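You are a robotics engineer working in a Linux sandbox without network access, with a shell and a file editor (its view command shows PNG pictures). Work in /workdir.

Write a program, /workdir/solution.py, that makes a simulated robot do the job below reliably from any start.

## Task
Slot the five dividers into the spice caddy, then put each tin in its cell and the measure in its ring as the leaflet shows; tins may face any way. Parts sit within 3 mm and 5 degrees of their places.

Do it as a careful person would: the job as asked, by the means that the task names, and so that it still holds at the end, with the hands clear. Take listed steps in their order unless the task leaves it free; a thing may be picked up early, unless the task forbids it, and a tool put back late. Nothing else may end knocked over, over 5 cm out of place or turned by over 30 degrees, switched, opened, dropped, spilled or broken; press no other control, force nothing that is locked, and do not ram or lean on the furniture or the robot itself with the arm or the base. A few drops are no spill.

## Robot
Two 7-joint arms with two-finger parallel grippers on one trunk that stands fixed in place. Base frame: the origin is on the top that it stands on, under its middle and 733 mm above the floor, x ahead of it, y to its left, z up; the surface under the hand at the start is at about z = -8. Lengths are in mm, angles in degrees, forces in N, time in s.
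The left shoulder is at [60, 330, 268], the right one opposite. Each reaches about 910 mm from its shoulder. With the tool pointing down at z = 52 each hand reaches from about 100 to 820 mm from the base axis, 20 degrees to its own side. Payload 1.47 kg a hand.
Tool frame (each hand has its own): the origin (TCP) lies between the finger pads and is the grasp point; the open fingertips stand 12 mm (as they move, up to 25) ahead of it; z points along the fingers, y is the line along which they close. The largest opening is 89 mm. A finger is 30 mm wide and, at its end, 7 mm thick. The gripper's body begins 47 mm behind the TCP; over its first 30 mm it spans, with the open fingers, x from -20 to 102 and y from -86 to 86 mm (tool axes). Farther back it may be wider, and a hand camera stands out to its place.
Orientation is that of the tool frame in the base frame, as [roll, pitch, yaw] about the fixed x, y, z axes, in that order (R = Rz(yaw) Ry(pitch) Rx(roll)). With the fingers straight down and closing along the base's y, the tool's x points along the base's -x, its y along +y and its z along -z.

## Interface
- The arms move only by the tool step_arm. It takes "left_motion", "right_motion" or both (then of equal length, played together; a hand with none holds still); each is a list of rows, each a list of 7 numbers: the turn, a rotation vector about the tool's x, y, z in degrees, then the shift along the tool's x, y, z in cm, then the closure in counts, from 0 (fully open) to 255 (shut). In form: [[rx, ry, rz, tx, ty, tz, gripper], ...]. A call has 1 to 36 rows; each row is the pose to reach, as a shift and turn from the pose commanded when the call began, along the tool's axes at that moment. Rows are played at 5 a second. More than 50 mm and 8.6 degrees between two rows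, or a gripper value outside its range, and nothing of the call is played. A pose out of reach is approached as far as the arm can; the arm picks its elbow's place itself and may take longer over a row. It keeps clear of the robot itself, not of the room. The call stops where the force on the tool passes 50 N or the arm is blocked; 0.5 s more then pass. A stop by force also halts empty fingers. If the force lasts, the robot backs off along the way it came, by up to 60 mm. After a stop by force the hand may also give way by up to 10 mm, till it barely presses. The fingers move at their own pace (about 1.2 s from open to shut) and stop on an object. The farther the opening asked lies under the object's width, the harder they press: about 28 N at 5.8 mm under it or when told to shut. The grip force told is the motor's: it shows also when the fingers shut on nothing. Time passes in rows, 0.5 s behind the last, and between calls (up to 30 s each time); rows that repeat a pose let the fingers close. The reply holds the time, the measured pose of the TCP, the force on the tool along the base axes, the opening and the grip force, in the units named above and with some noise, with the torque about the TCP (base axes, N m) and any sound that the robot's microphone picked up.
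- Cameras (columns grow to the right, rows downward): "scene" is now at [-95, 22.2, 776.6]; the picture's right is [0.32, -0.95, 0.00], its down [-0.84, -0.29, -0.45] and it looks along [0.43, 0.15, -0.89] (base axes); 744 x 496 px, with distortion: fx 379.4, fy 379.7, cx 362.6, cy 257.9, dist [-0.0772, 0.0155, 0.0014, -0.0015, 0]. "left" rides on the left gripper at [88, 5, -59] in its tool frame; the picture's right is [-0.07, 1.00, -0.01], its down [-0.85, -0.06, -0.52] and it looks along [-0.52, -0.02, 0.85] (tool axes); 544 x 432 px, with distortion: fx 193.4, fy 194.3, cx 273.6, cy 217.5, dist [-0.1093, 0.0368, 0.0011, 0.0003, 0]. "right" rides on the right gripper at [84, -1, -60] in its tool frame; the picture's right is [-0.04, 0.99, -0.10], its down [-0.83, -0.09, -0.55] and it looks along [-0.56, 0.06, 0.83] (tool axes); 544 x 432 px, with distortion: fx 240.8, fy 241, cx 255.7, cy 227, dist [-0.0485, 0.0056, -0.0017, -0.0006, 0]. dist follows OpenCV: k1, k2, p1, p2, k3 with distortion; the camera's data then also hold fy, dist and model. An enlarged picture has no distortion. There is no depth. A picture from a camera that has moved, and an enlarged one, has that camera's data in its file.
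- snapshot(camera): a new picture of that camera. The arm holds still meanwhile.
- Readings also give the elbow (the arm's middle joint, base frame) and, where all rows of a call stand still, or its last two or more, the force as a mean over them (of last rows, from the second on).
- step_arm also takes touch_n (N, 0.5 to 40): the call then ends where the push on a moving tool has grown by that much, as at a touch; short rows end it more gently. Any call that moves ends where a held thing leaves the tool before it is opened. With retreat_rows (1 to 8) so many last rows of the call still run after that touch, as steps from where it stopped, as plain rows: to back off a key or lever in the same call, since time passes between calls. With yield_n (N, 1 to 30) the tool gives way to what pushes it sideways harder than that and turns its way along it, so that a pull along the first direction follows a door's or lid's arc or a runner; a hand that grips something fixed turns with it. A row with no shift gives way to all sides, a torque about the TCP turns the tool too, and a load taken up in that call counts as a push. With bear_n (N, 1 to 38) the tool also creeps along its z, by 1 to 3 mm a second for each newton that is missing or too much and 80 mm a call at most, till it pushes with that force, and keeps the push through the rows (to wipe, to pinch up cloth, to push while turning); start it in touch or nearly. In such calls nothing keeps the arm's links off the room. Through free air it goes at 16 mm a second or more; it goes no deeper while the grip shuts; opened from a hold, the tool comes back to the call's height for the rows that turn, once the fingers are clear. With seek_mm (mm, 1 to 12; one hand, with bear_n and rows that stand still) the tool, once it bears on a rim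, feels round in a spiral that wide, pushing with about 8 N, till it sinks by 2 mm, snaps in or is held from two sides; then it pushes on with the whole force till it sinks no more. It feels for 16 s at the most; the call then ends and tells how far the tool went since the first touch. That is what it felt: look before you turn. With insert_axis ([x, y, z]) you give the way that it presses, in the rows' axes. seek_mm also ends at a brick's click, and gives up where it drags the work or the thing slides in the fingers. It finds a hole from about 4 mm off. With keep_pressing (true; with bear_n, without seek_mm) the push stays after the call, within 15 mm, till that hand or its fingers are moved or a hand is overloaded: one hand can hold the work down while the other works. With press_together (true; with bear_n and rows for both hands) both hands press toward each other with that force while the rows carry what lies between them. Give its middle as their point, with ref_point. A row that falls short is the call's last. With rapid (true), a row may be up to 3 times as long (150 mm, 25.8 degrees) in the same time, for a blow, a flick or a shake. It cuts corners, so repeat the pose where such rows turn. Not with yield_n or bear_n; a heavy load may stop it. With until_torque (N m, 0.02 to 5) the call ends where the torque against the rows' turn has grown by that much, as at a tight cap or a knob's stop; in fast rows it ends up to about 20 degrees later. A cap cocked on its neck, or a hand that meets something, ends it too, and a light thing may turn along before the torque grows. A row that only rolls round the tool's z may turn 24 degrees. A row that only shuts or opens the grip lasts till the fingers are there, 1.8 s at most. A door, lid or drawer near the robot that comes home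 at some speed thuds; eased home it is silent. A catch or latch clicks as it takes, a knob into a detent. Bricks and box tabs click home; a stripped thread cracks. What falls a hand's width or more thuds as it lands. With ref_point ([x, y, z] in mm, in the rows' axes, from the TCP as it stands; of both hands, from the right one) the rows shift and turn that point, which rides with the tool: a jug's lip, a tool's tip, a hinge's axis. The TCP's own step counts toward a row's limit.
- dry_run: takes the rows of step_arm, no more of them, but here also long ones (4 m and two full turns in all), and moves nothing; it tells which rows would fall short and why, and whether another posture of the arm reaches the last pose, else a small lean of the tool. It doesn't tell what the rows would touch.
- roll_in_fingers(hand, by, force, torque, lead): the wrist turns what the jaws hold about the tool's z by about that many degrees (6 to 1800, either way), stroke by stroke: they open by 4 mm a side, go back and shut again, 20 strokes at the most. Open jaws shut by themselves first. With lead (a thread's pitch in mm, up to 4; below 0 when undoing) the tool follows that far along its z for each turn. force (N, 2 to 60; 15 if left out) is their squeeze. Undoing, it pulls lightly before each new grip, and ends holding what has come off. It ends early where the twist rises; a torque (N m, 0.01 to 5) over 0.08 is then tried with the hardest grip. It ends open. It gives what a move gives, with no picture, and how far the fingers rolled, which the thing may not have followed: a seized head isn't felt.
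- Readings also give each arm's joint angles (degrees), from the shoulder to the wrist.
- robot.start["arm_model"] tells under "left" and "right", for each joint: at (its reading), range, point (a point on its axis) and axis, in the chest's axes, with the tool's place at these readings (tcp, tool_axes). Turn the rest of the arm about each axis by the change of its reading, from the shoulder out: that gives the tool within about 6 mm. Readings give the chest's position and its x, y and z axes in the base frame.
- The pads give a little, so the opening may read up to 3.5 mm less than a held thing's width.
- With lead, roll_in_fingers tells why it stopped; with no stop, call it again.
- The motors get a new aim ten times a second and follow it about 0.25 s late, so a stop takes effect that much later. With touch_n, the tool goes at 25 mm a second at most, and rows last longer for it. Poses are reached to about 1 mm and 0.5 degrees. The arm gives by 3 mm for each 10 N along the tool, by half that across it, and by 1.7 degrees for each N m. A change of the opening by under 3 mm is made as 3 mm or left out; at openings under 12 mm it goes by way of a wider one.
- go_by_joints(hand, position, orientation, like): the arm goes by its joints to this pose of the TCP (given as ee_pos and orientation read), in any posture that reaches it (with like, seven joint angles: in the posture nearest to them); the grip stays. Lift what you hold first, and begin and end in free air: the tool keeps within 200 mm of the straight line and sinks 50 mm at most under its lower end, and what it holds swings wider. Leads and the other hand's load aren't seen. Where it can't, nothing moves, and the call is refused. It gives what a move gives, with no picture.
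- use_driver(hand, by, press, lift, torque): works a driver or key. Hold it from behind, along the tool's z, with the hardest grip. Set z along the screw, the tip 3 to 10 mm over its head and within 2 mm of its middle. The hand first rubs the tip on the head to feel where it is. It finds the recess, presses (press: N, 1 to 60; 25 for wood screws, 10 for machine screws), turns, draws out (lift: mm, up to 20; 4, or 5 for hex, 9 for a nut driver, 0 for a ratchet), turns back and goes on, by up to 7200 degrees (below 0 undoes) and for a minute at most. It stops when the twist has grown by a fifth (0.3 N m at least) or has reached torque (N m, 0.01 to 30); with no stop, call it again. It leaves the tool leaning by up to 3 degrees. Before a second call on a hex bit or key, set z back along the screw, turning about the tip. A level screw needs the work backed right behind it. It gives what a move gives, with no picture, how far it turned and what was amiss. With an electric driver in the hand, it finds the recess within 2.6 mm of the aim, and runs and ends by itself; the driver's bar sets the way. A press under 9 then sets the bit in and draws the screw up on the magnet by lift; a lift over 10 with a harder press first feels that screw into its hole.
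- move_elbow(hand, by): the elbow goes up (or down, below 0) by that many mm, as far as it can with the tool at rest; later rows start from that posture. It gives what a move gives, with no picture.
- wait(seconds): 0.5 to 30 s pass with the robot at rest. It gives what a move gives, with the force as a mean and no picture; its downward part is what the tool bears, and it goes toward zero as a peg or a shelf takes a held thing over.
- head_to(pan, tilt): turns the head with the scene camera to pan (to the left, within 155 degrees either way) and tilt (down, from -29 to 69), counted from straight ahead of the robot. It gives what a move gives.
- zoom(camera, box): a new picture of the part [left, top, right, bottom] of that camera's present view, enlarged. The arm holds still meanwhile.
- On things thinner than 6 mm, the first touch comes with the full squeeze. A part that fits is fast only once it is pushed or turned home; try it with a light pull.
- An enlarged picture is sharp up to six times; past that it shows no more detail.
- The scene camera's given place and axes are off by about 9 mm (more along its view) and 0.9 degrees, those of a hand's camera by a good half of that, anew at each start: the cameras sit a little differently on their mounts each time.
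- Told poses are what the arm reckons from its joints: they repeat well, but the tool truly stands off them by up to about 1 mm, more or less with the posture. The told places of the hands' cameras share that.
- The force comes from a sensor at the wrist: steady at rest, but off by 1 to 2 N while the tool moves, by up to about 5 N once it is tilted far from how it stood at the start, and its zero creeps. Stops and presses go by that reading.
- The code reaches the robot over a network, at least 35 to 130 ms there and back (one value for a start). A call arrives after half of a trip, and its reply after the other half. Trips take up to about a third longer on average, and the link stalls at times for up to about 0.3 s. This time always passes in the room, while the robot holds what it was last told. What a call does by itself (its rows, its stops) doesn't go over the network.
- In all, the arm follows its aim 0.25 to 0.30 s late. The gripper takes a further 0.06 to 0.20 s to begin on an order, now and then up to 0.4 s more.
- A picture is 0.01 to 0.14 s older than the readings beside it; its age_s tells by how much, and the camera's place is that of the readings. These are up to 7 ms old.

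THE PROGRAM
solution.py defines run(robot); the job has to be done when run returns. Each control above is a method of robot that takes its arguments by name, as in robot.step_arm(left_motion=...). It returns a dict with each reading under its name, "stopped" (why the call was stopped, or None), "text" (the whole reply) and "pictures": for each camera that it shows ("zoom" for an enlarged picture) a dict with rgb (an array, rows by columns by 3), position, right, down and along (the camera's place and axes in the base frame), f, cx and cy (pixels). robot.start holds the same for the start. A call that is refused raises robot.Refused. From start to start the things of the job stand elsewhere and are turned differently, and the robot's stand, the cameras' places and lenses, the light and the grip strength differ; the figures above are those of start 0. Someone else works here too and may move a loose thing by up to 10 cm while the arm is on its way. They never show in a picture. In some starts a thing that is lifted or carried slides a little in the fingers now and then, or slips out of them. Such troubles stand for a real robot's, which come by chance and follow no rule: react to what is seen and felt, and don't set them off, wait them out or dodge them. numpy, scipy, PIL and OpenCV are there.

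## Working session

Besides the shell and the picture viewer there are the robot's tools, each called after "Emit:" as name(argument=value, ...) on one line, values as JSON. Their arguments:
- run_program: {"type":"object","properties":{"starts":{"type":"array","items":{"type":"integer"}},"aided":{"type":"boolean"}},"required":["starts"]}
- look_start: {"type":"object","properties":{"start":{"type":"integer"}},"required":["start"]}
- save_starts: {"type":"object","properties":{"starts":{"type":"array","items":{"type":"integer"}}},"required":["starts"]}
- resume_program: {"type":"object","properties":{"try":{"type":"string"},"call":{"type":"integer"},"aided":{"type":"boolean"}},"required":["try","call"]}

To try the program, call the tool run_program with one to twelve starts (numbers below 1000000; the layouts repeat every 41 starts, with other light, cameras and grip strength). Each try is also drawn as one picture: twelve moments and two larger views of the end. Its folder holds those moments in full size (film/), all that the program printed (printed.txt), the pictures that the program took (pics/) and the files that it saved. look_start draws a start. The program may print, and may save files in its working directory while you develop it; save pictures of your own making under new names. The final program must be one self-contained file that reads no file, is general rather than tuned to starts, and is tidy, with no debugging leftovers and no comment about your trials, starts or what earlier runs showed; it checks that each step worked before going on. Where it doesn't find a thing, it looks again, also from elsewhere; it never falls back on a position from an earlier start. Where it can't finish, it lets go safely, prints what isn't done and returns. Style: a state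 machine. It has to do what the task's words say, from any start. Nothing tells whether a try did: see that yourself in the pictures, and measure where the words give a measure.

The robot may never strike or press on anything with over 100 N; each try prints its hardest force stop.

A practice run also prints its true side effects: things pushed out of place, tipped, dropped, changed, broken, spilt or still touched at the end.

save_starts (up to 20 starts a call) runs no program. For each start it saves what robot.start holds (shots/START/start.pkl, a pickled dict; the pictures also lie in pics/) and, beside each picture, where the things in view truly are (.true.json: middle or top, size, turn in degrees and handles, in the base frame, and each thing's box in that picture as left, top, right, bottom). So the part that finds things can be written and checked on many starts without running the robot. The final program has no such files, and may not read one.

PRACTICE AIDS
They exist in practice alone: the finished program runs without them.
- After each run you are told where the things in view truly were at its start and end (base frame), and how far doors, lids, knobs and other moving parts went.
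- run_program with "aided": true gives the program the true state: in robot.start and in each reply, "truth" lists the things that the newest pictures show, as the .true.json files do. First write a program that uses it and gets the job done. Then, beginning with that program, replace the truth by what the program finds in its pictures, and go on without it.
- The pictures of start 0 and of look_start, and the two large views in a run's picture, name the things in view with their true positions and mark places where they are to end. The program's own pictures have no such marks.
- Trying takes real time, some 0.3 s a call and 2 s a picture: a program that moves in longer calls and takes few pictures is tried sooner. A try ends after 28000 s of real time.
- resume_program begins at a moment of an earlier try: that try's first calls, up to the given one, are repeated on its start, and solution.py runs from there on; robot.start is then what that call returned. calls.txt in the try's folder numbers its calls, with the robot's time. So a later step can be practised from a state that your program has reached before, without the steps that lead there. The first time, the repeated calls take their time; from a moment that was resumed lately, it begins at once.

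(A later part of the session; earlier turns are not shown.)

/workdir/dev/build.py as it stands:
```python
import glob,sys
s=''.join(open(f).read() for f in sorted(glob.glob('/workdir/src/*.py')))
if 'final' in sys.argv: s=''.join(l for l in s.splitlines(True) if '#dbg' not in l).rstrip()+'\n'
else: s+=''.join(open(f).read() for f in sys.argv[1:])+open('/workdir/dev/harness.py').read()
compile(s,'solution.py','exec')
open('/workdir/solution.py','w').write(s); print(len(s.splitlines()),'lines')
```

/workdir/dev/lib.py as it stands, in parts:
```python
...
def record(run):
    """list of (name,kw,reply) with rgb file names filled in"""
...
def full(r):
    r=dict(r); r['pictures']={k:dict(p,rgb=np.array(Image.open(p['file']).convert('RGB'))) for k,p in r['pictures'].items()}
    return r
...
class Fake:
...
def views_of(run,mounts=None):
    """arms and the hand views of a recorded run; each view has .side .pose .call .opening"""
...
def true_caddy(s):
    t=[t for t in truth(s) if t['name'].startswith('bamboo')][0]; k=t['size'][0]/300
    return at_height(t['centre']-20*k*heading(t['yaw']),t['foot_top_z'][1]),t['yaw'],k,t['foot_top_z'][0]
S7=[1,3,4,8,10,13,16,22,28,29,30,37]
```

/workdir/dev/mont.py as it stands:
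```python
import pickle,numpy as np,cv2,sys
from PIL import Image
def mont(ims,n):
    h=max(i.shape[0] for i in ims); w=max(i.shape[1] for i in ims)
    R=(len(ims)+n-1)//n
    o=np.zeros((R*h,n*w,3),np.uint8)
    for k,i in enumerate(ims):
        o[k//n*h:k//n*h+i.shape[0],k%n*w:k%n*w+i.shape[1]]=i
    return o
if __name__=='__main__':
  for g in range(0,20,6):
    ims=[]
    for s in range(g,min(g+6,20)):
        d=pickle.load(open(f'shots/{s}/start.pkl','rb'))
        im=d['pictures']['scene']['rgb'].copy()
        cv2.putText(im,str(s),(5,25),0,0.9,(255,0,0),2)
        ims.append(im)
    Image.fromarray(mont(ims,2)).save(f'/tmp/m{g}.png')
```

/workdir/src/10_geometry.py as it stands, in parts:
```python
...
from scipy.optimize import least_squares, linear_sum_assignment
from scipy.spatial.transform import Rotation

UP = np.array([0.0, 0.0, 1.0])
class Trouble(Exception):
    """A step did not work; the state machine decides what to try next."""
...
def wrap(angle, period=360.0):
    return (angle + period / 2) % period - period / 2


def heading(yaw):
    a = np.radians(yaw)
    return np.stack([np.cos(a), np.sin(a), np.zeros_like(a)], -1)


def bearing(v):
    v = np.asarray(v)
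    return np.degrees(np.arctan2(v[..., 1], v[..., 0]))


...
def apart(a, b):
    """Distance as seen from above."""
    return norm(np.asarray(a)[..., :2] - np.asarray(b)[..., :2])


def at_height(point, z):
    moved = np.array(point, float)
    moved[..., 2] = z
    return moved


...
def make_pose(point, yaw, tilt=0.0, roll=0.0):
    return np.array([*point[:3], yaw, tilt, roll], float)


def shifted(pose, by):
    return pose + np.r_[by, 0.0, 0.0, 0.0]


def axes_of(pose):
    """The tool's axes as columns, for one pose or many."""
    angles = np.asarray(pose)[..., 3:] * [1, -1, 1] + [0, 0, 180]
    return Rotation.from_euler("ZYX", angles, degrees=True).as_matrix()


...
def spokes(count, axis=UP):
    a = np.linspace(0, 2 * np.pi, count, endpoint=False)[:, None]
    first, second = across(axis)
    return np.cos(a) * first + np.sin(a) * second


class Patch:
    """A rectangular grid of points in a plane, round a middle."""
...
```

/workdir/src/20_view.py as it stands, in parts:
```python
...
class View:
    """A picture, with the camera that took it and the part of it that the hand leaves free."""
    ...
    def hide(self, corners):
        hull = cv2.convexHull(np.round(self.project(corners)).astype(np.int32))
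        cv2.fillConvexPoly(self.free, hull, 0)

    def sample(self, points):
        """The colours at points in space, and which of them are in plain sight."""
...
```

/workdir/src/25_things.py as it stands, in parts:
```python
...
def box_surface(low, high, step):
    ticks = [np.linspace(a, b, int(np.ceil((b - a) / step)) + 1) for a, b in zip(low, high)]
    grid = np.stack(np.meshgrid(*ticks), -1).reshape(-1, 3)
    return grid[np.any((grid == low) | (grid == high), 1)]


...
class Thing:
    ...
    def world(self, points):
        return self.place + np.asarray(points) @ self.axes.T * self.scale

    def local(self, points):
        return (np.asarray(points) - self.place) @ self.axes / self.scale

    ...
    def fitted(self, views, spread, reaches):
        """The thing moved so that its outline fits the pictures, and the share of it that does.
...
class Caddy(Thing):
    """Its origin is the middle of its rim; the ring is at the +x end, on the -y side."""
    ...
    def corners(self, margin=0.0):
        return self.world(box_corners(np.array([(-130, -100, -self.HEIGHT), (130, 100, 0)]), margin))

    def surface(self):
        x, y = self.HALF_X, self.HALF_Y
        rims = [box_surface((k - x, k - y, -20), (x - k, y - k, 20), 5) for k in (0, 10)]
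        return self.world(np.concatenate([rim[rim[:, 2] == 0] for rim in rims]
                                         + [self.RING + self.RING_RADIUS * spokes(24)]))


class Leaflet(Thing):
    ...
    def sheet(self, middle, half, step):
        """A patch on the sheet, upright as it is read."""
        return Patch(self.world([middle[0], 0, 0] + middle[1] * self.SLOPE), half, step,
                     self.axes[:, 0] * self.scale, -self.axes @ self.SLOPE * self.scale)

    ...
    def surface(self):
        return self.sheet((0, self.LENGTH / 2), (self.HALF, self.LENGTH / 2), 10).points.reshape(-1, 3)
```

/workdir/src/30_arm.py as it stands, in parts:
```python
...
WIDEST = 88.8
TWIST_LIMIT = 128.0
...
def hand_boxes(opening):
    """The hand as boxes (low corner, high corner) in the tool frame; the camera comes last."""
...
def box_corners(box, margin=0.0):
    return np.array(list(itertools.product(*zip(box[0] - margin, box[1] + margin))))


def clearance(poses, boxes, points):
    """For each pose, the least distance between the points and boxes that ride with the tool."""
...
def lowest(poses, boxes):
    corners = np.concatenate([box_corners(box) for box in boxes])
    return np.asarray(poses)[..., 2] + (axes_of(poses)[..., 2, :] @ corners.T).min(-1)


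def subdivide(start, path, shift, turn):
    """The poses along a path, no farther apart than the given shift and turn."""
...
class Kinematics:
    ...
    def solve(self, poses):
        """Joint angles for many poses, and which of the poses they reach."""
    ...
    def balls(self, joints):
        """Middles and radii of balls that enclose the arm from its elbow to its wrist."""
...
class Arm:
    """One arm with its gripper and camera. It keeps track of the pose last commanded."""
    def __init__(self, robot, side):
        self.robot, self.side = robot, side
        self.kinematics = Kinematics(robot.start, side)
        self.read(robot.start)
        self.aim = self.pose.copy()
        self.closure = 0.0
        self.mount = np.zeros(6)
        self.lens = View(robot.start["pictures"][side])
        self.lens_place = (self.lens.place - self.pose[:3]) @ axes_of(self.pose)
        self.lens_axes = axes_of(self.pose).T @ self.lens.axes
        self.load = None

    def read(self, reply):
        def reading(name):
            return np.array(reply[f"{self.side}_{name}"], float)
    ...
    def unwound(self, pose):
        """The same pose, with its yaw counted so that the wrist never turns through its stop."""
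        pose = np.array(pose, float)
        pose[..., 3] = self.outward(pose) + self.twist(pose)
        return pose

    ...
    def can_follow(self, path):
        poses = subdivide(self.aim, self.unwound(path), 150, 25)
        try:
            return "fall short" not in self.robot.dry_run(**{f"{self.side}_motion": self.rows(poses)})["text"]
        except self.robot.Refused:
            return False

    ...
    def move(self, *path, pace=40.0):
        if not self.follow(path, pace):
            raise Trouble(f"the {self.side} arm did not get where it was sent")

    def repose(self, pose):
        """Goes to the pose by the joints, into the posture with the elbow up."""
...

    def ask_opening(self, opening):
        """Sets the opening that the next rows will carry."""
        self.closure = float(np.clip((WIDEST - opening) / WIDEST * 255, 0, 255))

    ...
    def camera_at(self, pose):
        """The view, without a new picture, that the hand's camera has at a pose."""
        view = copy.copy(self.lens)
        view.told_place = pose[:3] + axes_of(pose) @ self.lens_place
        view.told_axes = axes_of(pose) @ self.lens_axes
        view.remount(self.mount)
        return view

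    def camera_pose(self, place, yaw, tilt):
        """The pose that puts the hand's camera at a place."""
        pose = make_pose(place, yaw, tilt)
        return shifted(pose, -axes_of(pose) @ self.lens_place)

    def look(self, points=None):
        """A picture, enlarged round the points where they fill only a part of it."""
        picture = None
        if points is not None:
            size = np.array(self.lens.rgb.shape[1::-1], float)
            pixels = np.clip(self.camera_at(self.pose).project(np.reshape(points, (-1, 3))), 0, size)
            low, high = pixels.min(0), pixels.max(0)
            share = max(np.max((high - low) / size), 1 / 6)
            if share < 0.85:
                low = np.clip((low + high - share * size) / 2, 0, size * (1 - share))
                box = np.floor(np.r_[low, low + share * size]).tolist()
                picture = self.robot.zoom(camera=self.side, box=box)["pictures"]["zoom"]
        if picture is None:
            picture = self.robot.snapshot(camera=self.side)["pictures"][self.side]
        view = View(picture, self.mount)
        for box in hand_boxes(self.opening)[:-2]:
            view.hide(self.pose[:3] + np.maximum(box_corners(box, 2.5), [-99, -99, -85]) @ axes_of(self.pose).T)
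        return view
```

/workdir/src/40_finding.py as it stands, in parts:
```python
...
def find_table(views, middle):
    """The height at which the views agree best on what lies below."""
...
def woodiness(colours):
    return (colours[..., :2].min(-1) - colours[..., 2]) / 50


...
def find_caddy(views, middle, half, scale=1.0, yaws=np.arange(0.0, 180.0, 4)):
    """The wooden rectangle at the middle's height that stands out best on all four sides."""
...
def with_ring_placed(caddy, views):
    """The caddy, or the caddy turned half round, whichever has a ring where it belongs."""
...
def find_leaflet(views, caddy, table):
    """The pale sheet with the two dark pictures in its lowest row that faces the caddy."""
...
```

View /tmp/m.png

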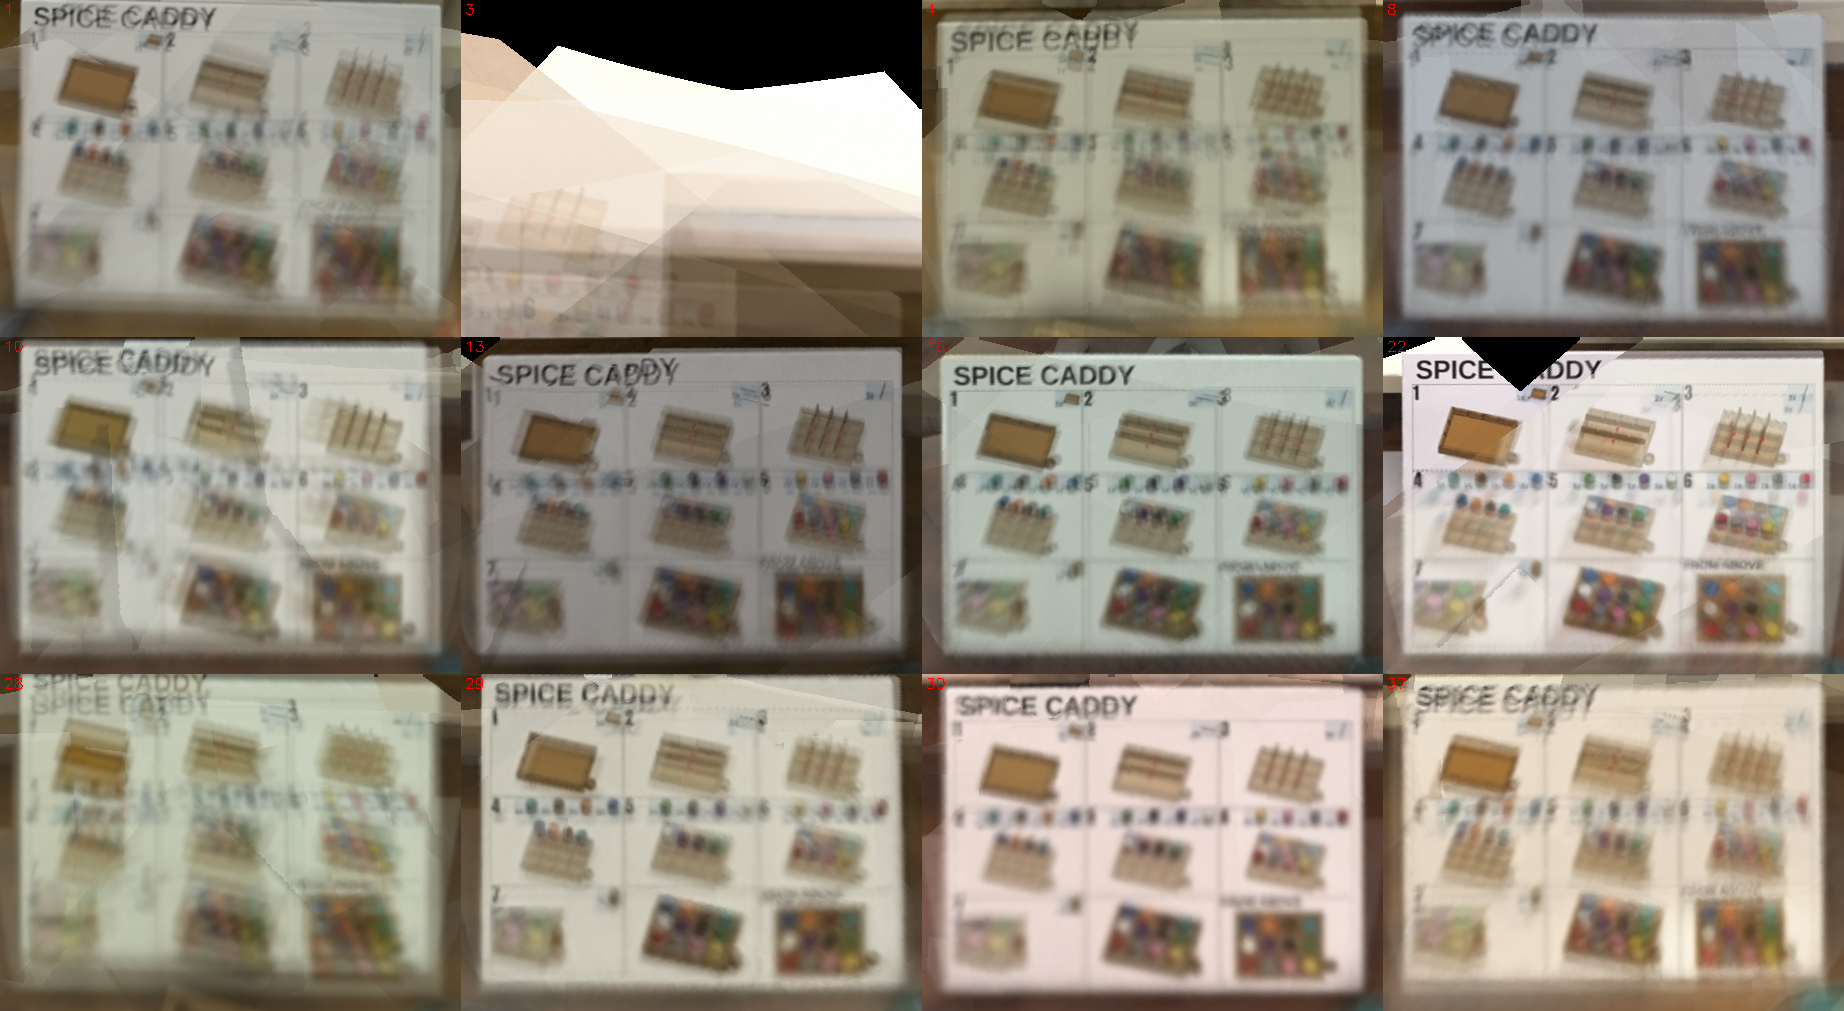

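```bash
cd /workdir && python3 - <<'E'
s=open('src/40_finding.py').read()
s=s.replace('''    return (colours[..., :2].min(-1) - colours[..., 2]) / 50
''','''    """Lightness, counted only where the colour is warm."""
    red, blue = colours[..., 0], colours[..., 2]
    return colours[..., :2].mean(-1) / 100 * np.clip((red - blue) / (red + blue + 10) / 0.2, 0, 1)
''')
open('src/40_finding.py','w').write(s)
E
cat > /tmp/a.py <<'E'
exec(open('/workdir/dev/lib.py').read())
def log(*a): pass
for s in S7:
    arms,L=views_of(f'007_start{s}'); V=[L[i]() for i in (2,3,6,7)]; t=time.time()
    z=find_table(V,[480,0,0]); T=true_caddy(s)
    c=find_caddy(V,[480,0,z+28],(450,600))
    c,q=c.fitted(V,[20,20,20,0,0,5,4],(16,10,6))
    l=find_leaflet(V,c,c.place[2]-38*c.scale)
    print(s,z-T[3],c.place-T[0],np.array([wrap(c.yaw-T[1],180),c.scale-T[2],q]),l.place,l.yaw, arms['left'].lens_place,arms['right'].lens_place,'head pan, tilt' in arms['left'].robot.start)
E
python3 /tmp/a.py
cat > src/50_room.py <<'E'
# ---------------------------------------------------------------- moving about the room

CARRY_HEIGHT = 85.0
SURVEY_HEIGHT = 380.0


def column(foot, radius, height):
    return (at_height(foot, 0) + radius * spokes(36) + np.arange(0, height, 12)[:, None, None] * UP).reshape(-1, 3)


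class Room:
    """What stands where, and how an arm gets about in it. One arm works while the other is parked."""

    def __init__(self, robot):
        self.arms = [Arm(robot, side) for side in ("left", "right")]
        self.working = None
        self.caddy = self.leaflet = None
        self.parts = []
        feet = [at_height(arm.kinematics.shoulder, 0) for arm in self.arms]
        self.stand = [column(foot, 64, 340) for foot in feet]
        if "head pan, tilt" in robot.start:
            self.stand += [column([-20, 0, 0], 60, 30), column([-20, 0, 0], 40, 600)]

    @property
    def table(self):
        return self.caddy.place[2] - Caddy.HEIGHT * self.caddy.scale

    def tall_things(self):
        """Points on the robot's stand, on the leaflet, and on a fence along the back of the work top."""
        if self.leaflet is None:
            return np.concatenate(self.stand)
        fence = self.leaflet.world(box_surface((-900, 160, 110), (900, 180, 190), 20))
        return np.concatenate(self.stand + [self.leaflet.surface(), fence])

    def low_things(self, near, but=None):
        things = [self.caddy] + [p for p in self.parts if p is not but and apart(p.place, near) < 300]
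        return np.concatenate([thing.surface() for thing in things])

    def leeway(self, arm, poses, boxes):
        """For each pose, how far the arm stays from the tall things; far below zero where it is out of reach."""
        poses, points = np.asarray(poses), self.tall_things()
        joints, reached = arm.kinematics.solve(poses)
        middles, radii = arm.kinematics.balls(joints)
        gaps = cKDTree(points).query(middles)[0]
        if self.caddy:
            gaps = np.minimum(gaps, middles[..., 2] - self.table - 40)
        return np.where(reached, np.minimum(clearance(poses, boxes, points), (gaps - radii).min(1)), -99.0)

    def headroom(self, poses, boxes):
        """How far each pose stays above the height at which things are carried."""
        floor = self.table + CARRY_HEIGHT if self.leaflet else SURVEY_HEIGHT - 80
        return lowest(poses, boxes) - floor

    def routes(self, arm, goal):
        start, goal = arm.aim, arm.unwound(goal)
        yield [goal]
        top = max(start[2], goal[2])
        sideways = heading(bearing(goal - start) + 90)
        for rise in (5, 40, 100, 180, 260):
            up, over = at_height(start, top + rise), at_height(goal, top + rise)
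            for bow in (0, 60, -60, 150, -150, 280, -280):
                middle = shifted((up + over) / 2, bow * sideways)
                yield [middle, goal]
                yield [up, middle, over, goal]

    def travel(self, arm, goal):
        """Takes the arm to a pose above the work, by the first route that is clear."""
        if self.working not in (None, arm):
            self.park(self.working)
        self.working = arm
        boxes, ends = arm.boxes(), np.array([arm.aim, goal])
        gap = np.clip(self.leeway(arm, ends, boxes).min() - 2, 2, 18)
        dip = min(self.headroom(ends, boxes).min(), 0) - 3
        for _ in range(2):
            for route in self.routes(arm, goal):
                poses = subdivide(arm.aim, arm.unwound(route), 20, 8)
                if (self.headroom(poses, boxes).min() > dip and self.leeway(arm, poses, boxes).min() > gap
                        and arm.can_follow(route)):
                    return arm.move(*route)
            arm.raise_elbow()
        raise Trouble(f"the {arm.side} arm has no clear way to where it is needed")

    def parking_pose(self, arm):
        shoulder = arm.kinematics.shoulder
        yaw = np.sign(shoulder[1]) * 45
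        return make_pose(at_height(shoulder + 380 * heading(yaw), SURVEY_HEIGHT), yaw, 10)

    def park(self, arm):
        self.working = arm
        self.travel(arm, self.parking_pose(arm))
        self.working = None

    def usable(self, arm, poses):
        """Which of the poses above the work the arm can take."""
        poses, boxes = np.asarray(poses), arm.boxes()
        good = (np.abs(arm.twist(poses)) < TWIST_LIMIT) & (self.headroom(poses, boxes) > 0)
        if good.any():
            good[good] = self.leeway(arm, poses[good], boxes) > 22
        return good

    def travel_to_any(self, arm, poses):
        """Goes to the first of the poses that can be got to."""
        for pose in np.asarray(poses)[self.usable(arm, poses)][:3]:
            try:
                self.travel(arm, pose)
                return True
            except Trouble:
                continue
        return False

    def watch(self, arm, place, points):
        """A picture of the points from about that place, or None if the camera can't be got there."""
        inward = -heading(arm.outward(place))
        poses, costs = [], []
        for back, rise, twist, tilt in itertools.product((0, 90, -90), (0, 90), range(-120, 121, 30), (5, 25, 45)):
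            pose = arm.camera_pose(place + back * inward + rise * UP, arm.outward(place) + twist, tilt)
            hidden = 1 - arm.camera_at(pose).sample(points)[1].mean()
            turn = np.abs(arm.unwound(pose) - arm.aim)[3:].sum()
            poses.append(pose)
            costs.append(hidden + (abs(back) + rise) / 300 + (turn + abs(twist)) / 1000)
        if not self.travel_to_any(arm, np.array(poses)[np.argsort(costs)]):
            return None
        return self.look(arm, points)

    def look(self, arm, points=None):
        """A picture in which whatever the robot's stand covers is masked."""
        view = arm.look(points)
        for post in self.stand[:2]:
            for rings in np.array_split(post, 7):
                if np.min((rings - view.place) @ view.axes[:, 2]) > 20:
                    view.hide(rings - (rings - rings.mean(0)) * [0.25, 0.25, -0.4])
        return view

    def nearest_arm(self, point):
        return min(self.arms, key=lambda arm: apart(arm.kinematics.shoulder, point))


E
python3 - <<'E'
s=open('/workdir/src/30_arm.py').read()
s=s.replace('''        self.load = None

''','''        self.load = None
        self.mask_hand(self.lens)

''',1)
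s=s.replace('''        view = View(picture, self.mount)
        for box in hand_boxes(self.opening)[:-2]:
            view.hide(self.pose[:3] + np.maximum(box_corners(box, 2.5), [-99, -99, -85]) @ axes_of(self.pose).T)
        return view
''','''        view = View(picture, self.mount)
        self.mask_hand(view)
        return view

    def mask_hand(self, view):
        margin = 2.0 if self.mount.any() else 6.0
        for box in hand_boxes(self.opening)[:-2]:
            view.hide(self.pose[:3] + np.maximum(box_corners(box, margin), [-99, -99, -85]) @ axes_of(self.pose).T)
''')
s=s.replace('''    def ask_opening(''','''    def raise_elbow(self):
        self.read(self.robot.move_elbow(hand=self.side, by=300))

    def boxes(self):
        """The boxes round the hand and its load, which is a thing placed in the tool's frame."""
        if self.load is None:
            return hand_boxes(WIDEST) + [[0, 0, 0], [0, 0, 6]]
        points = self.load.surface()
        return np.r_[hand_boxes(self.opening), [[points.min(0), points.max(0)]]]

    def ask_opening(''')
open('/workdir/src/30_arm.py','w').write(s)
s=open('/workdir/src/10_geometry.py').read()
s=s.replace('from scipy.spatial.transform','from scipy.spatial import cKDTree\nfrom scipy.spatial.transform')
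open('/workdir/src/10_geometry.py','w').write(s)
E
cat > src/80_job.py <<'E'
# ---------------------------------------------------------------- the state machine

class Job:
    """Each state is a method that does one step, checks it and returns the next state."""

    def __init__(self, robot):
        self.robot, self.room = robot, Room(robot)

    def stand_ready(self):
        for arm in self.room.arms:
            arm.move(at_height(arm.aim, SURVEY_HEIGHT))
            arm.repose(self.room.parking_pose(arm))
        return self.find_work

    def find_work(self):
        room, views = self.room, []
        for places in (((430, 330), (570, 90), (330, 60)), ((700, 250), (450, -80), (250, 620))):
            for arm in room.arms:
                for x, y in places:
                    place = np.array([x, y * np.sign(arm.kinematics.shoulder[1]), SURVEY_HEIGHT + 70])
                    if room.travel_to_any(arm, [arm.camera_pose(place, arm.outward(place) / 2, 28)]):
                        views.append(room.look(arm))
            middle = np.array([480.0, 0, 0])
            caddy = find_caddy(views, at_height(middle, find_table(views, middle) + 28), (450, 600))
            caddy, share = caddy.fitted(views, [20, 20, 20, 0, 0, 5, 4], (16, 10, 6))
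            log("caddy", caddy.place, caddy.yaw, caddy.scale, share)  #dbg
            leaflet = find_leaflet(views, caddy, caddy.place[2] - Caddy.HEIGHT)
            if share > 0.2 and leaflet:
                room.caddy, self.overviews = caddy, views
                room.leaflet, _ = leaflet.fitted(list(filter(leaflet.faces, views)), [20, 20, 5, 0, 0, 5], (16, 10, 6))
                return self.calibrate
        raise Trouble("the caddy or its leaflet is not to be seen")

    def calibrate(self):
        """Measures the caddy from all round, which also tells how each camera sits on its hand."""
        room, fits = self.room, []
        for arm in room.arms[::-1]:
            caddy, views = room.caddy, []
            outward = arm.outward(caddy.place)
            for twist, tilt, height in ((-115, 25, 200), (-60, 0, 190), (0, 35, 330), (0, 5, 180),
                                        (60, 35, 220), (115, 5, 200)):
                yaw = outward + twist
                place = caddy.place + height * UP + 3 * (30 - tilt) * heading(yaw)
                ways = sorted(itertools.product((0, 50, 100, 170, -60, -120), (0, 40, 80, 140, 200)), key=norm)
                if room.travel_to_any(arm, [arm.camera_pose(place - back * heading(outward) + rise * UP, yaw, tilt)
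                                            for back, rise in ways]):
                    views.append(room.look(arm, caddy.corners(15)))
            caddy, share = caddy.fitted(views, [20, 20, 20, 0, 0, 5, 6, 5, 5, 5, 0.6, 0.6, 0.6], (16, 10, 5, 2.5, 1.5))
            log("calibrated", arm.side, len(views), caddy.place, caddy.yaw, caddy.scale * 100, share, views[0].mount)  #dbg
            if len(views) < 3 or share < 0.6:
                raise Trouble("the caddy could not be measured")
            arm.mount, room.caddy = views[0].mount, with_ring_placed(caddy, views)
        return self.read_leaflet

    def read_leaflet(self):
        room = self.room
        panel = room.leaflet.sheet((135, 50), (85, 65), 10)
        place = panel.middle + room.leaflet.axes @ [0, -190, 230]
        view = room.watch(room.working, place, panel.points)


E
cat > dev/x_survey.py <<'E'
def run(robot):
    j=Job(robot); st=j.stand_ready; room=j.room
    while st: log(st.__name__); st=st()
    for sg in sorted((1,-1),key=lambda s:-(room.leaflet.axes[1,0]*s)):
        mid=room.leaflet.world([room.leaflet.local(room.caddy.place)[0]+sg*360,-230,40]); arm=room.nearest_arm(mid)
        pts=Patch(mid,(240,280),40,*room.leaflet.axes.T[:2]).points
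        for a,b in((-120*sg,0),(60*sg,110),(60*sg,-130)):
            v=room.watch(arm,mid+room.leaflet.axes@[a,b,340],pts); log('side',sg,arm.side,v and v.place,arm.pose,arm.joints)
        T=robot.truth; T=T['things'] if isinstance(T,dict) else T
        T=[t for t in T if apart(t['centre'],mid)<300 and ('tin' in t['name'] or 'divider' in t['name'])]
        T=sorted(T,key=lambda t:-t['tilt'])
        for t in T[:1]+T[2:5:2]:
            c=at_height(t['centre'],t['foot_top_z'][1]+85)
            if 'tin' in t['name']: P=[make_pose(c,arm.outward(c),k) for k in(0,20,-20)]
            else: P=[make_pose(c+55*heading(t['yaw']+k),t['yaw']+k,0) for k in(0.,180.)]
            if room.travel_to_any(arm,P):
                room.look(arm); room.look(arm,np.array(t['centre'])+box_corners(np.zeros((2,3)),32)); log('close',t)
E
python3 dev/build.py dev/x_survey.py
```

```text
1 15.0 [22.84 31.   -3.08] [89.53  0.02  0.3 ] [541.74 221.65  -6.21] -104.0 [ 94.4  -1.8 -63.1] [ 90.78   2.96 -64.96] False
3 12.0 [ 4.83  2.42 11.61] [ 2.12 -0.01  0.29] [522.75  45.53   6.28] -78.0 [ 91.21  -3.54 -59.43] [ 92.99   3.76 -58.1 ] True
4 4.0 [ -35.38 -339.33  -24.88] [-80.15   0.02   0.14] [ 409.74  -75.82 -203.61] 72.0 [ 83.1  -3.8 -59. ] [ 83.8   6.4 -59.6] True
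8 22.0 [222.84 333.12  12.99] [67.33 -0.02  0.05] [ 450.89   61.12 -164.52] 90.0 [ 90.1  -1.8 -57.7] [ 92.9   4.8 -60.7] False
10 0.0 [ 4.64 -0.79 -0.79] [0.67 0.03 0.34] [ 376.03   -1.23 -182.27] 82.0 [ 87.59   4.51 -61.95] [ 89.41   1.49 -60.3 ] False
13 0.0 [ 2.98 -8.95 23.35] [ 0.15 -0.05  0.56] [492.55  97.9   19.45] -87.99999999999999 [ 90.22   5.54 -63.54] [ 91.9  -2.2 -60.4] True
16 -248.0 [-122.84   36.96 -234.71] [-1.3  -0.01  0.29] [ 484.72  296.89 -238.98] -112.00000000000001 [ 87.6  -4.2 -63.9] [ 83.59   6.64 -59.51] True
22 -267.0 [-160.8   233.74 -279.47] [-22.53  -0.01   0.12] [ 544.88  580.09 -288.49] -108.00000000000001 [ 90.59   4.4  -61.16] [ 85.3  -2.2 -61.1] True
28 19.0 [-1.17 -0.56  2.46] [0.48 0.   0.47] [ 403.56   52.05 -172.83] 82.0 [ 84.5   -0.95 -60.6 ] [ 89.71   6.04 -59.3 ] False
29 24.0 [ 7.76 -2.26  5.28] [-0.06  0.01  0.75] [ 370.25   77.58 -174.59] 96.00000000000001 [ 91.4   6.7 -59.9] [ 91.9   6.8 -62.6] True
30 17.0 [2.31 2.6  6.3 ] [-0.25 -0.02  0.56] [ 369.02   24.82 -177.39] 86.0 [ 83.5   1.6 -57.7] [ 94.8  -3.9 -63.3] False
37 16.0 [ 0.46 -5.14 -3.46] [ 0.58 -0.04  0.5 ] [ 440.25 -140.29 -185.28] 100.0 [ 91.23   6.02 -58.46] [ 86.49  -2.01 -62.2 ] True
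976 lines
```

Emit:
run_program(starts=[10,13,28], aided=true)

```text
start 10: the program ran to its end; ended at 211 s after 1014 calls; force stops 0; side effects: none; picture: runs/008_start10/film.png
truly, at the start (base frame, mm): bamboo spice caddy middle [585.0, -37.0, -163.0], turned 77.0 degrees; long caddy divider middle [469.0, -449.0, -163.0], turned 165.0 degrees; long caddy divider middle [480.0, -408.0, -163.0], turned 165.0 degrees; short caddy divider middle [491.0, -368.0, -163.0], turned 165.0 degrees; short caddy divider middle [502.0, -327.0, -163.0], turned 165.0 degrees; short caddy divider middle [513.0, -287.0, -163.0], turned 165.0 degrees; caraway tin middle [545.0, 296.0, -150.0], turned 46.0 degrees; cayenne tin middle [704.0, 346.0, -150.0], turned 93.0 degrees; cinnamon tin middle [460.0, 233.0, -150.0], turned 70.0 degrees; fennel tin middle [619.0, 284.0, -150.0], turned 47.0 degrees; garlic tin middle [485.0, 382.0, -150.0], turned 94.0 degrees; juniper tin middle [680.0, 197.0, -150.0], turned 71.0 degrees; nigella tin middle [631.0, 358.0, -150.0], turned 48.0 degrees; oregano tin middle [554.0, 363.0, -156.0], turned -16.0 degrees; paprika tin middle [692.0, 272.0, -150.0], turned 72.0 degrees; poppy tin middle [472.0, 308.0, -150.0], turned 49.0 degrees
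truly, at the end (base frame, mm): bamboo spice caddy middle [585.0, -37.0, -163.0], turned 77.0 degrees; long caddy divider middle [469.0, -449.0, -163.0], turned 165.0 degrees; long caddy divider middle [480.0, -408.0, -163.0], turned 165.0 degrees; short caddy divider middle [491.0, -368.0, -163.0], turned 165.0 degrees; short caddy divider middle [502.0, -327.0, -163.0], turned 165.0 degrees; short caddy divider middle [513.0, -287.0, -163.0], turned 165.0 degrees; caraway tin middle [545.0, 296.0, -150.0], turned 46.0 degrees; cayenne tin middle [704.0, 346.0, -150.0], turned 93.0 degrees; cinnamon tin middle [460.0, 233.0, -150.0], turned 70.0 degrees; fennel tin middle [619.0, 284.0, -150.0], turned 47.0 degrees; garlic tin middle [485.0, 382.0, -150.0], turned 94.0 degrees; juniper tin middle [680.0, 197.0, -150.0], turned 71.0 degrees; nigella tin middle [631.0, 358.0, -150.0], turned 48.0 degrees; oregano tin middle [554.0, 363.0, -156.0], turned -16.0 degrees; paprika tin middle [692.0, 272.0, -150.0], turned 72.0 degrees; poppy tin middle [472.0, 308.0, -150.0], turned 49.0 degrees
CRASH   File "solution.py", line 911, in calibrate
    log("calibrated", arm.side, len(views), caddy.place, caddy.yaw, caddy.scale * 100, share, views[0].mount)  #dbg
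                                                                                              ~~~~~^^^
IndexError: list index out of range

start 13: the program ran to its end; ended at 271 s after 1842 calls; force stops 0; side effects: none; picture: runs/008_start13/film.png
truly, at the start (base frame, mm): bamboo spice caddy middle [275.0, 112.0, 12.0], turned -171.0 degrees; long caddy divider middle [302.0, 549.0, 11.0], turned 179.0 degrees; long caddy divider middle [302.0, 506.0, 11.0], turned 179.0 degrees; short caddy divider middle [301.0, 462.0, 11.0], turned 179.0 degrees; short caddy divider middle [304.0, 425.0, 11.0], turned -176.0 degrees; short caddy divider middle [292.0, 392.0, 11.0], turned -175.0 degrees; caraway tin middle [195.0, -361.0, 33.0], turned 49.0 degrees; cayenne tin middle [302.0, -296.0, 25.0], turned -95.0 degrees; cinnamon tin middle [430.0, -143.0, 25.0], turned -141.0 degrees; fennel tin middle [216.0, -127.0, 25.0], turned -49.0 degrees; garlic tin middle [299.0, -153.0, 25.0], turned 59.0 degrees; juniper tin middle [40.0, -219.0, 21.0], turned 45.0 degrees; nigella tin middle [382.0, -211.0, 25.0], turned 72.0 degrees; oregano tin middle [460.0, -312.0, 25.0], turned 77.0 degrees; paprika tin middle [228.0, -234.0, 25.0], turned -97.0 degrees; poppy tin middle [312.0, -217.0, 25.0], turned -11.0 degrees
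truly, at the end (base frame, mm): bamboo spice caddy middle [275.0, 112.0, 12.0], turned -171.0 degrees; long caddy divider middle [302.0, 549.0, 11.0], turned 179.0 degrees; long caddy divider middle [302.0, 506.0, 11.0], turned 179.0 degrees; short caddy divider middle [301.0, 462.0, 11.0], turned 179.0 degrees; short caddy divider middle [304.0, 425.0, 11.0], turned -176.0 degrees; short caddy divider middle [292.0, 392.0, 11.0], turned -175.0 degrees; caraway tin middle [195.0, -361.0, 33.0], turned 49.0 degrees; cayenne tin middle [302.0, -296.0, 25.0], turned -95.0 degrees; cinnamon tin middle [430.0, -143.0, 25.0], turned -141.0 degrees; fennel tin middle [216.0, -127.0, 25.0], turned -49.0 degrees; garlic tin middle [299.0, -153.0, 25.0], turned 59.0 degrees; juniper tin middle [40.0, -219.0, 21.0], turned 45.0 degrees; nigella tin middle [382.0, -211.0, 25.0], turned 72.0 degrees; oregano tin middle [460.0, -312.0, 25.0], turned 77.0 degrees; paprika tin middle [228.0, -234.0, 25.0], turned -97.0 degrees; poppy tin middle [312.0, -217.0, 25.0], turned -11.0 degrees
CRASH   File "solution.py", line 911, in calibrate
    log("calibrated", arm.side, len(views), caddy.place, caddy.yaw, caddy.scale * 100, share, views[0].mount)  #dbg
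                                                                                              ~~~~~^^^
IndexError: list index out of range

start 28: the program ran to its end; ended at 212 s after 1014 calls; force stops 0; side effects: none; picture: runs/008_start28/film.png
truly, at the start (base frame, mm): bamboo spice caddy middle [584.0, 38.0, -156.0], turned -21.0 degrees; long caddy divider middle [492.0, -413.0, -157.0], turned 172.0 degrees; long caddy divider middle [496.0, -367.0, -157.0], turned -21.0 degrees; short caddy divider middle [512.0, -325.0, -157.0], turned -21.0 degrees; short caddy divider middle [528.0, -282.0, -157.0], turned -21.0 degrees; short caddy divider middle [555.0, -236.0, -157.0], turned 164.0 degrees; caraway tin middle [512.0, 418.0, -143.0], turned -178.0 degrees; cayenne tin middle [732.0, 450.0, -139.0], turned 1.0 degrees; cinnamon tin middle [489.0, 277.0, -143.0], turned 75.0 degrees; fennel tin middle [798.0, 219.0, -147.0], turned 92.0 degrees; garlic tin middle [565.0, 370.0, -143.0], turned -22.0 degrees; juniper tin middle [744.0, 332.0, -136.0], turned -127.0 degrees; nigella tin middle [818.0, 385.0, -147.0], turned -129.0 degrees; oregano tin middle [571.0, 440.0, -143.0], turned 100.0 degrees; paprika tin middle [851.0, 288.0, -147.0], turned -62.0 degrees; poppy tin middle [495.0, 361.0, -143.0], turned 54.0 degrees
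truly, at the end (base frame, mm): bamboo spice caddy middle [584.0, 38.0, -156.0], turned -21.0 degrees; long caddy divider middle [492.0, -413.0, -157.0], turned 172.0 degrees; long caddy divider middle [496.0, -367.0, -157.0], turned -21.0 degrees; short caddy divider middle [512.0, -325.0, -157.0], turned -21.0 degrees; short caddy divider middle [528.0, -282.0, -157.0], turned -21.0 degrees; short caddy divider middle [555.0, -236.0, -157.0], turned 164.0 degrees; caraway tin middle [512.0, 418.0, -143.0], turned -178.0 degrees; cayenne tin middle [732.0, 450.0, -139.0], turned 1.0 degrees; cinnamon tin middle [489.0, 277.0, -143.0], turned 75.0 degrees; fennel tin middle [798.0, 219.0, -147.0], turned 92.0 degrees; garlic tin middle [565.0, 370.0, -143.0], turned -22.0 degrees; juniper tin middle [744.0, 332.0, -136.0], turned -127.0 degrees; nigella tin middle [818.0, 385.0, -147.0], turned -129.0 degrees; oregano tin middle [571.0, 440.0, -143.0], turned 100.0 degrees; paprika tin middle [851.0, 288.0, -147.0], turned -62.0 degrees; poppy tin middle [495.0, 361.0, -143.0], turned 54.0 degrees
CRASH   File "solution.py", line 911, in calibrate
    log("calibrated", arm.side, len(views), caddy.place, caddy.yaw, caddy.scale * 100, share, views[0].mount)  #dbg
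                                                                                              ~~~~~^^^
IndexError: list index out of range
```

```bash
cd /workdir && cut -c1-330 runs/008_start10/log.txt | head -12; python3 - <<'E'
exec(open('/workdir/dev/lib.py').read())
R=record('008_start10')
import collections
c=collections.Counter(r['text'][:260] for n,k,r in R if n=='dry_run')
for k,v in c.most_common(4): print(v,k)
print([r for n,k,r in R if n=='dry_run'][0].keys())
E
grep -h -i "short" runs/006_start12/printed.txt | cut -c1-400 | head -5
```

```text
[0 0s] stand_ready
[4 12s] find_work
[24 30s] caddy [ 588.04  -46.54 -160.  ] 77.67 1.04 0.32
[24 30s] leaflet (0.800584614276886, 82, 215)
[24 30s] calibrate
[42 53s] calibrated right 6 [ 581.16  -55.04 -144.8 ] 77.2 93.44 0.81 [ -4.47  -5.4  -10.36  -0.02   0.06   0.4 ]
[42 53s] ring 123.37
[42 53s] ring 26.05
[43 53s]   dry: right hand would fall short: row 8 (row 8: the arm would meet the robot's body; short by 30.0 mm and 109.0 degrees; another posture of the arm reaches the last pose)
[44 53s]   dry: right hand would fall short: row 8 (row 8: the arm would meet the robot's body; short by 25.0 mm and 110.0 degrees; another posture of the arm reaches the last pose)
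[45 53s]   dry: right hand would fall short: row 8 (row 8: the arm would meet the robot's body; short by 25.0 mm and 111.0 degrees; another posture of the arm reaches the last pose)
[46 53s]   dry: right hand would fall short: row 8 (row 8: the arm would meet the robot's body; short by 25.0 mm and 109.0 degrees; another posture of the arm reaches the last pose)
72 right hand would fall short: row 8 (row 8: the arm would meet the robot's body; short by 25.0 mm and 110.0 degrees; another posture of the arm reaches the last pose)
72 right hand would fall short: row 8 (row 8: the arm would meet the robot's body; short by 25.0 mm and 109.0 degrees; another posture of the arm reaches the last pose)
72 right hand would fall short: row 8 (row 8: the arm would meet the robot's body; short by 28.0 mm and 112.0 degrees; another posture of the arm reaches the last pose)
72 right hand would fall short: row 8 (row 8: the arm would meet the robot's body; short by 27.0 mm and 108.0 degrees; another posture of the arm reaches the last pose)
dict_keys(['stopped', 'text', 'every row is in reach', 'truth', 'pictures'])
```

```bash
cd /workdir && python3 - <<'E'
exec(open('/workdir/dev/lib.py').read())
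for s in(10,13):
  R=record(f'008_start{s}')
  r=Fake(); r.start=full(R[0][2]); a=Arm(r,'right'); k=0
  for n,kw,r in R[18:46]:
    if n=='step_arm': a.read(r); print(a.pose,a.twist(a.pose).round(),a.joints,r['t'])
  print(np.array(R[44][1]['right_motion']), R[44][2]['text'])
E
grep -h calibrated runs/008*/log.txt
```

```text
[519.7 -99.3 355.2  12.7  27.9   0. ] -14.0 [-22.2 -19.5  45.4 119.8  11.1  46.8   6.4] 28.1
[282.3 -78.1 354.4  22.5  28.2  -0.2] -26.0 [  5.2 -61.7  33.  143.   27.5  65.6   2.1] 30.3
[586.7  -6.2 -52.5 -87.   24.9   0.2] -119.0 [-109.6  -83.6  116.9   62.9   45.6   75.2  107.2] 37.0
[589.7 -45.5 -29.9 -31.7   0.3   0.1] -60.0 [-113.2  -61.6  130.3   90.9   55.1   54.6   29.6] 40.2
[539.6 -70.9  69.6  28.1  35.    0.2] -0.0 [-109.7  -26.7  145.6  124.8  107.2    6.5  -90.1] 43.9
[579.8 -49.7 -48.5  28.2   4.8   0. ] -0.0 [-114.6  -57.1  137.5   98.5   55.4   42.1  -33.3] 45.9
[ 585.  -100.5  -41.1   88.2   35.2    0.1] 65.0 [-138.9  -49.   149.   104.8   83.2   54.9 -133.3] 49.5
[594.2 -52.8 -27.9 143.3   5.1   0.1] 116.0 [-123.2  -57.   139.9   88.3   47.5   55.4 -144.3] 52.9
[[  -2.18    0.62   23.43   -0.52   -7.45  -10.41    0.  ]
 [  -4.61    1.18   46.83   -1.04  -14.9   -20.81    0.  ]
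 [  -7.3     1.63   70.21   -1.56  -22.36  -31.22    0.  ]
 [ -10.25    1.91   93.56   -2.08  -29.81  -41.63    0.  ]
 [ -13.45    1.94  116.88   -3.51  -37.26  -41.63    0.  ]
 [ -16.9     1.63  140.16   -4.94  -44.71  -41.62    0.  ]
 [ -20.61    0.84  163.41   -6.37  -52.16  -41.62    0.  ]
 [  22.42    0.54 -170.32   -7.79  -59.62  -41.62    0.  ]] right hand would fall short: row 8 (row 8: the arm would meet the robot's body; short by 25.0 mm and 110.0 degrees; another posture of the arm reaches the last pose)
[ 519.2 -103.6  354.2   12.6   27.9   -0. ] -14.0 [-21.9 -19.9  44.6 120.4  11.5  46.7   5.9] 26.2
[282.1 -82.3 353.5  22.5  28.1  -0.2] -26.0 [  5.1 -62.2  32.5 143.5  27.6  65.9   1.5] 28.4
[268.7 147.4 137.5 -53.   25.    0.3] -119.0 [ 63.8  27.1  13.2  96.4 -26.1  75.4 140.2] 35.2
[294.3 112.9 161.3   2.1   0.1   0.1] -60.0 [ 42.5  10.6  20.6 116.2  -4.7  53.9  63.4] 38.5
[271.9  64.6 259.7  61.8  35.    0.2] 0.0 [ 58.2 -25.6   3.8 151.2   4.9  19.5  -3.8] 42.1
[292.4 103.8 143.4  62.    5.1   0.1] 0.0 [ 55.3   6.9   6.6 124.8  -1.   43.2   0.5] 44.1
[327.5  68.6 149.8 122.2  34.9  -0.2] 66.0 [  41.4    5.1    2.8  129.8   48.1   48.1 -112.1] 47.5
[307.2 116.  163.7 177.    4.9  -0.1] 116.0 [  55.8   13.     3.8  111.4    4.2   57.9 -119.9] 50.9
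[[  -2.03    0.49   22.11   -0.19   -7.13   -4.46    0.  ]
 [  -4.26    0.95   44.2    -0.39  -14.26   -8.92    0.  ]
 [  -6.67    1.33   66.28   -0.58  -21.39  -13.38    0.  ]
 [  -9.28    1.58   88.33   -0.77  -28.52  -17.85    0.  ]
 [ -12.09    1.66  110.36   -0.97  -35.65  -22.31    0.  ]
 [ -15.08    1.51  132.37   -1.56  -42.78  -22.26    0.  ]
 [ -18.27    1.03  154.35   -2.14  -49.91  -22.21    0.  ]
 [ -21.65    0.13  176.3    -2.73  -57.04  -22.16    0.  ]
 [  20.22    1.1  -158.9    -3.32  -64.17  -22.11    0.  ]
 [  18.01    2.31 -136.81   -3.91  -71.3   -22.06    0.  ]] right hand would fall short: row 9, 10 (row 9: the arm would meet the robot's body; short by 23.0 mm and 110.0 degrees; another posture of the arm reaches the last pose)
[42 53s] calibrated right 6 [ 581.16  -55.04 -144.8 ] 77.2 93.44 0.81 [ -4.47  -5.4  -10.36  -0.02   0.06   0.4 ]
    log("calibrated", arm.side, len(views), caddy.place, caddy.yaw, caddy.scale * 100, share, views[0].mount)  #dbg
[42 51s] calibrated right 6 [293.96 114.82  30.36] 9.09 97.34 0.9 [-1.68  0.79 -1.78 -0.19  0.33 -0.  ]
    log("calibrated", arm.side, len(views), caddy.place, caddy.yaw, caddy.scale * 100, share, views[0].mount)  #dbg
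[42 52s] calibrated right 6 [ 566.61   44.17 -136.78] 159.57 100.86 0.76 [-2.06  3.28 -8.75 -0.58  0.74 -0.59]
    log("calibrated", arm.side, len(views), caddy.place, caddy.yaw, caddy.scale * 100, share, views[0].mount)  #dbg
```

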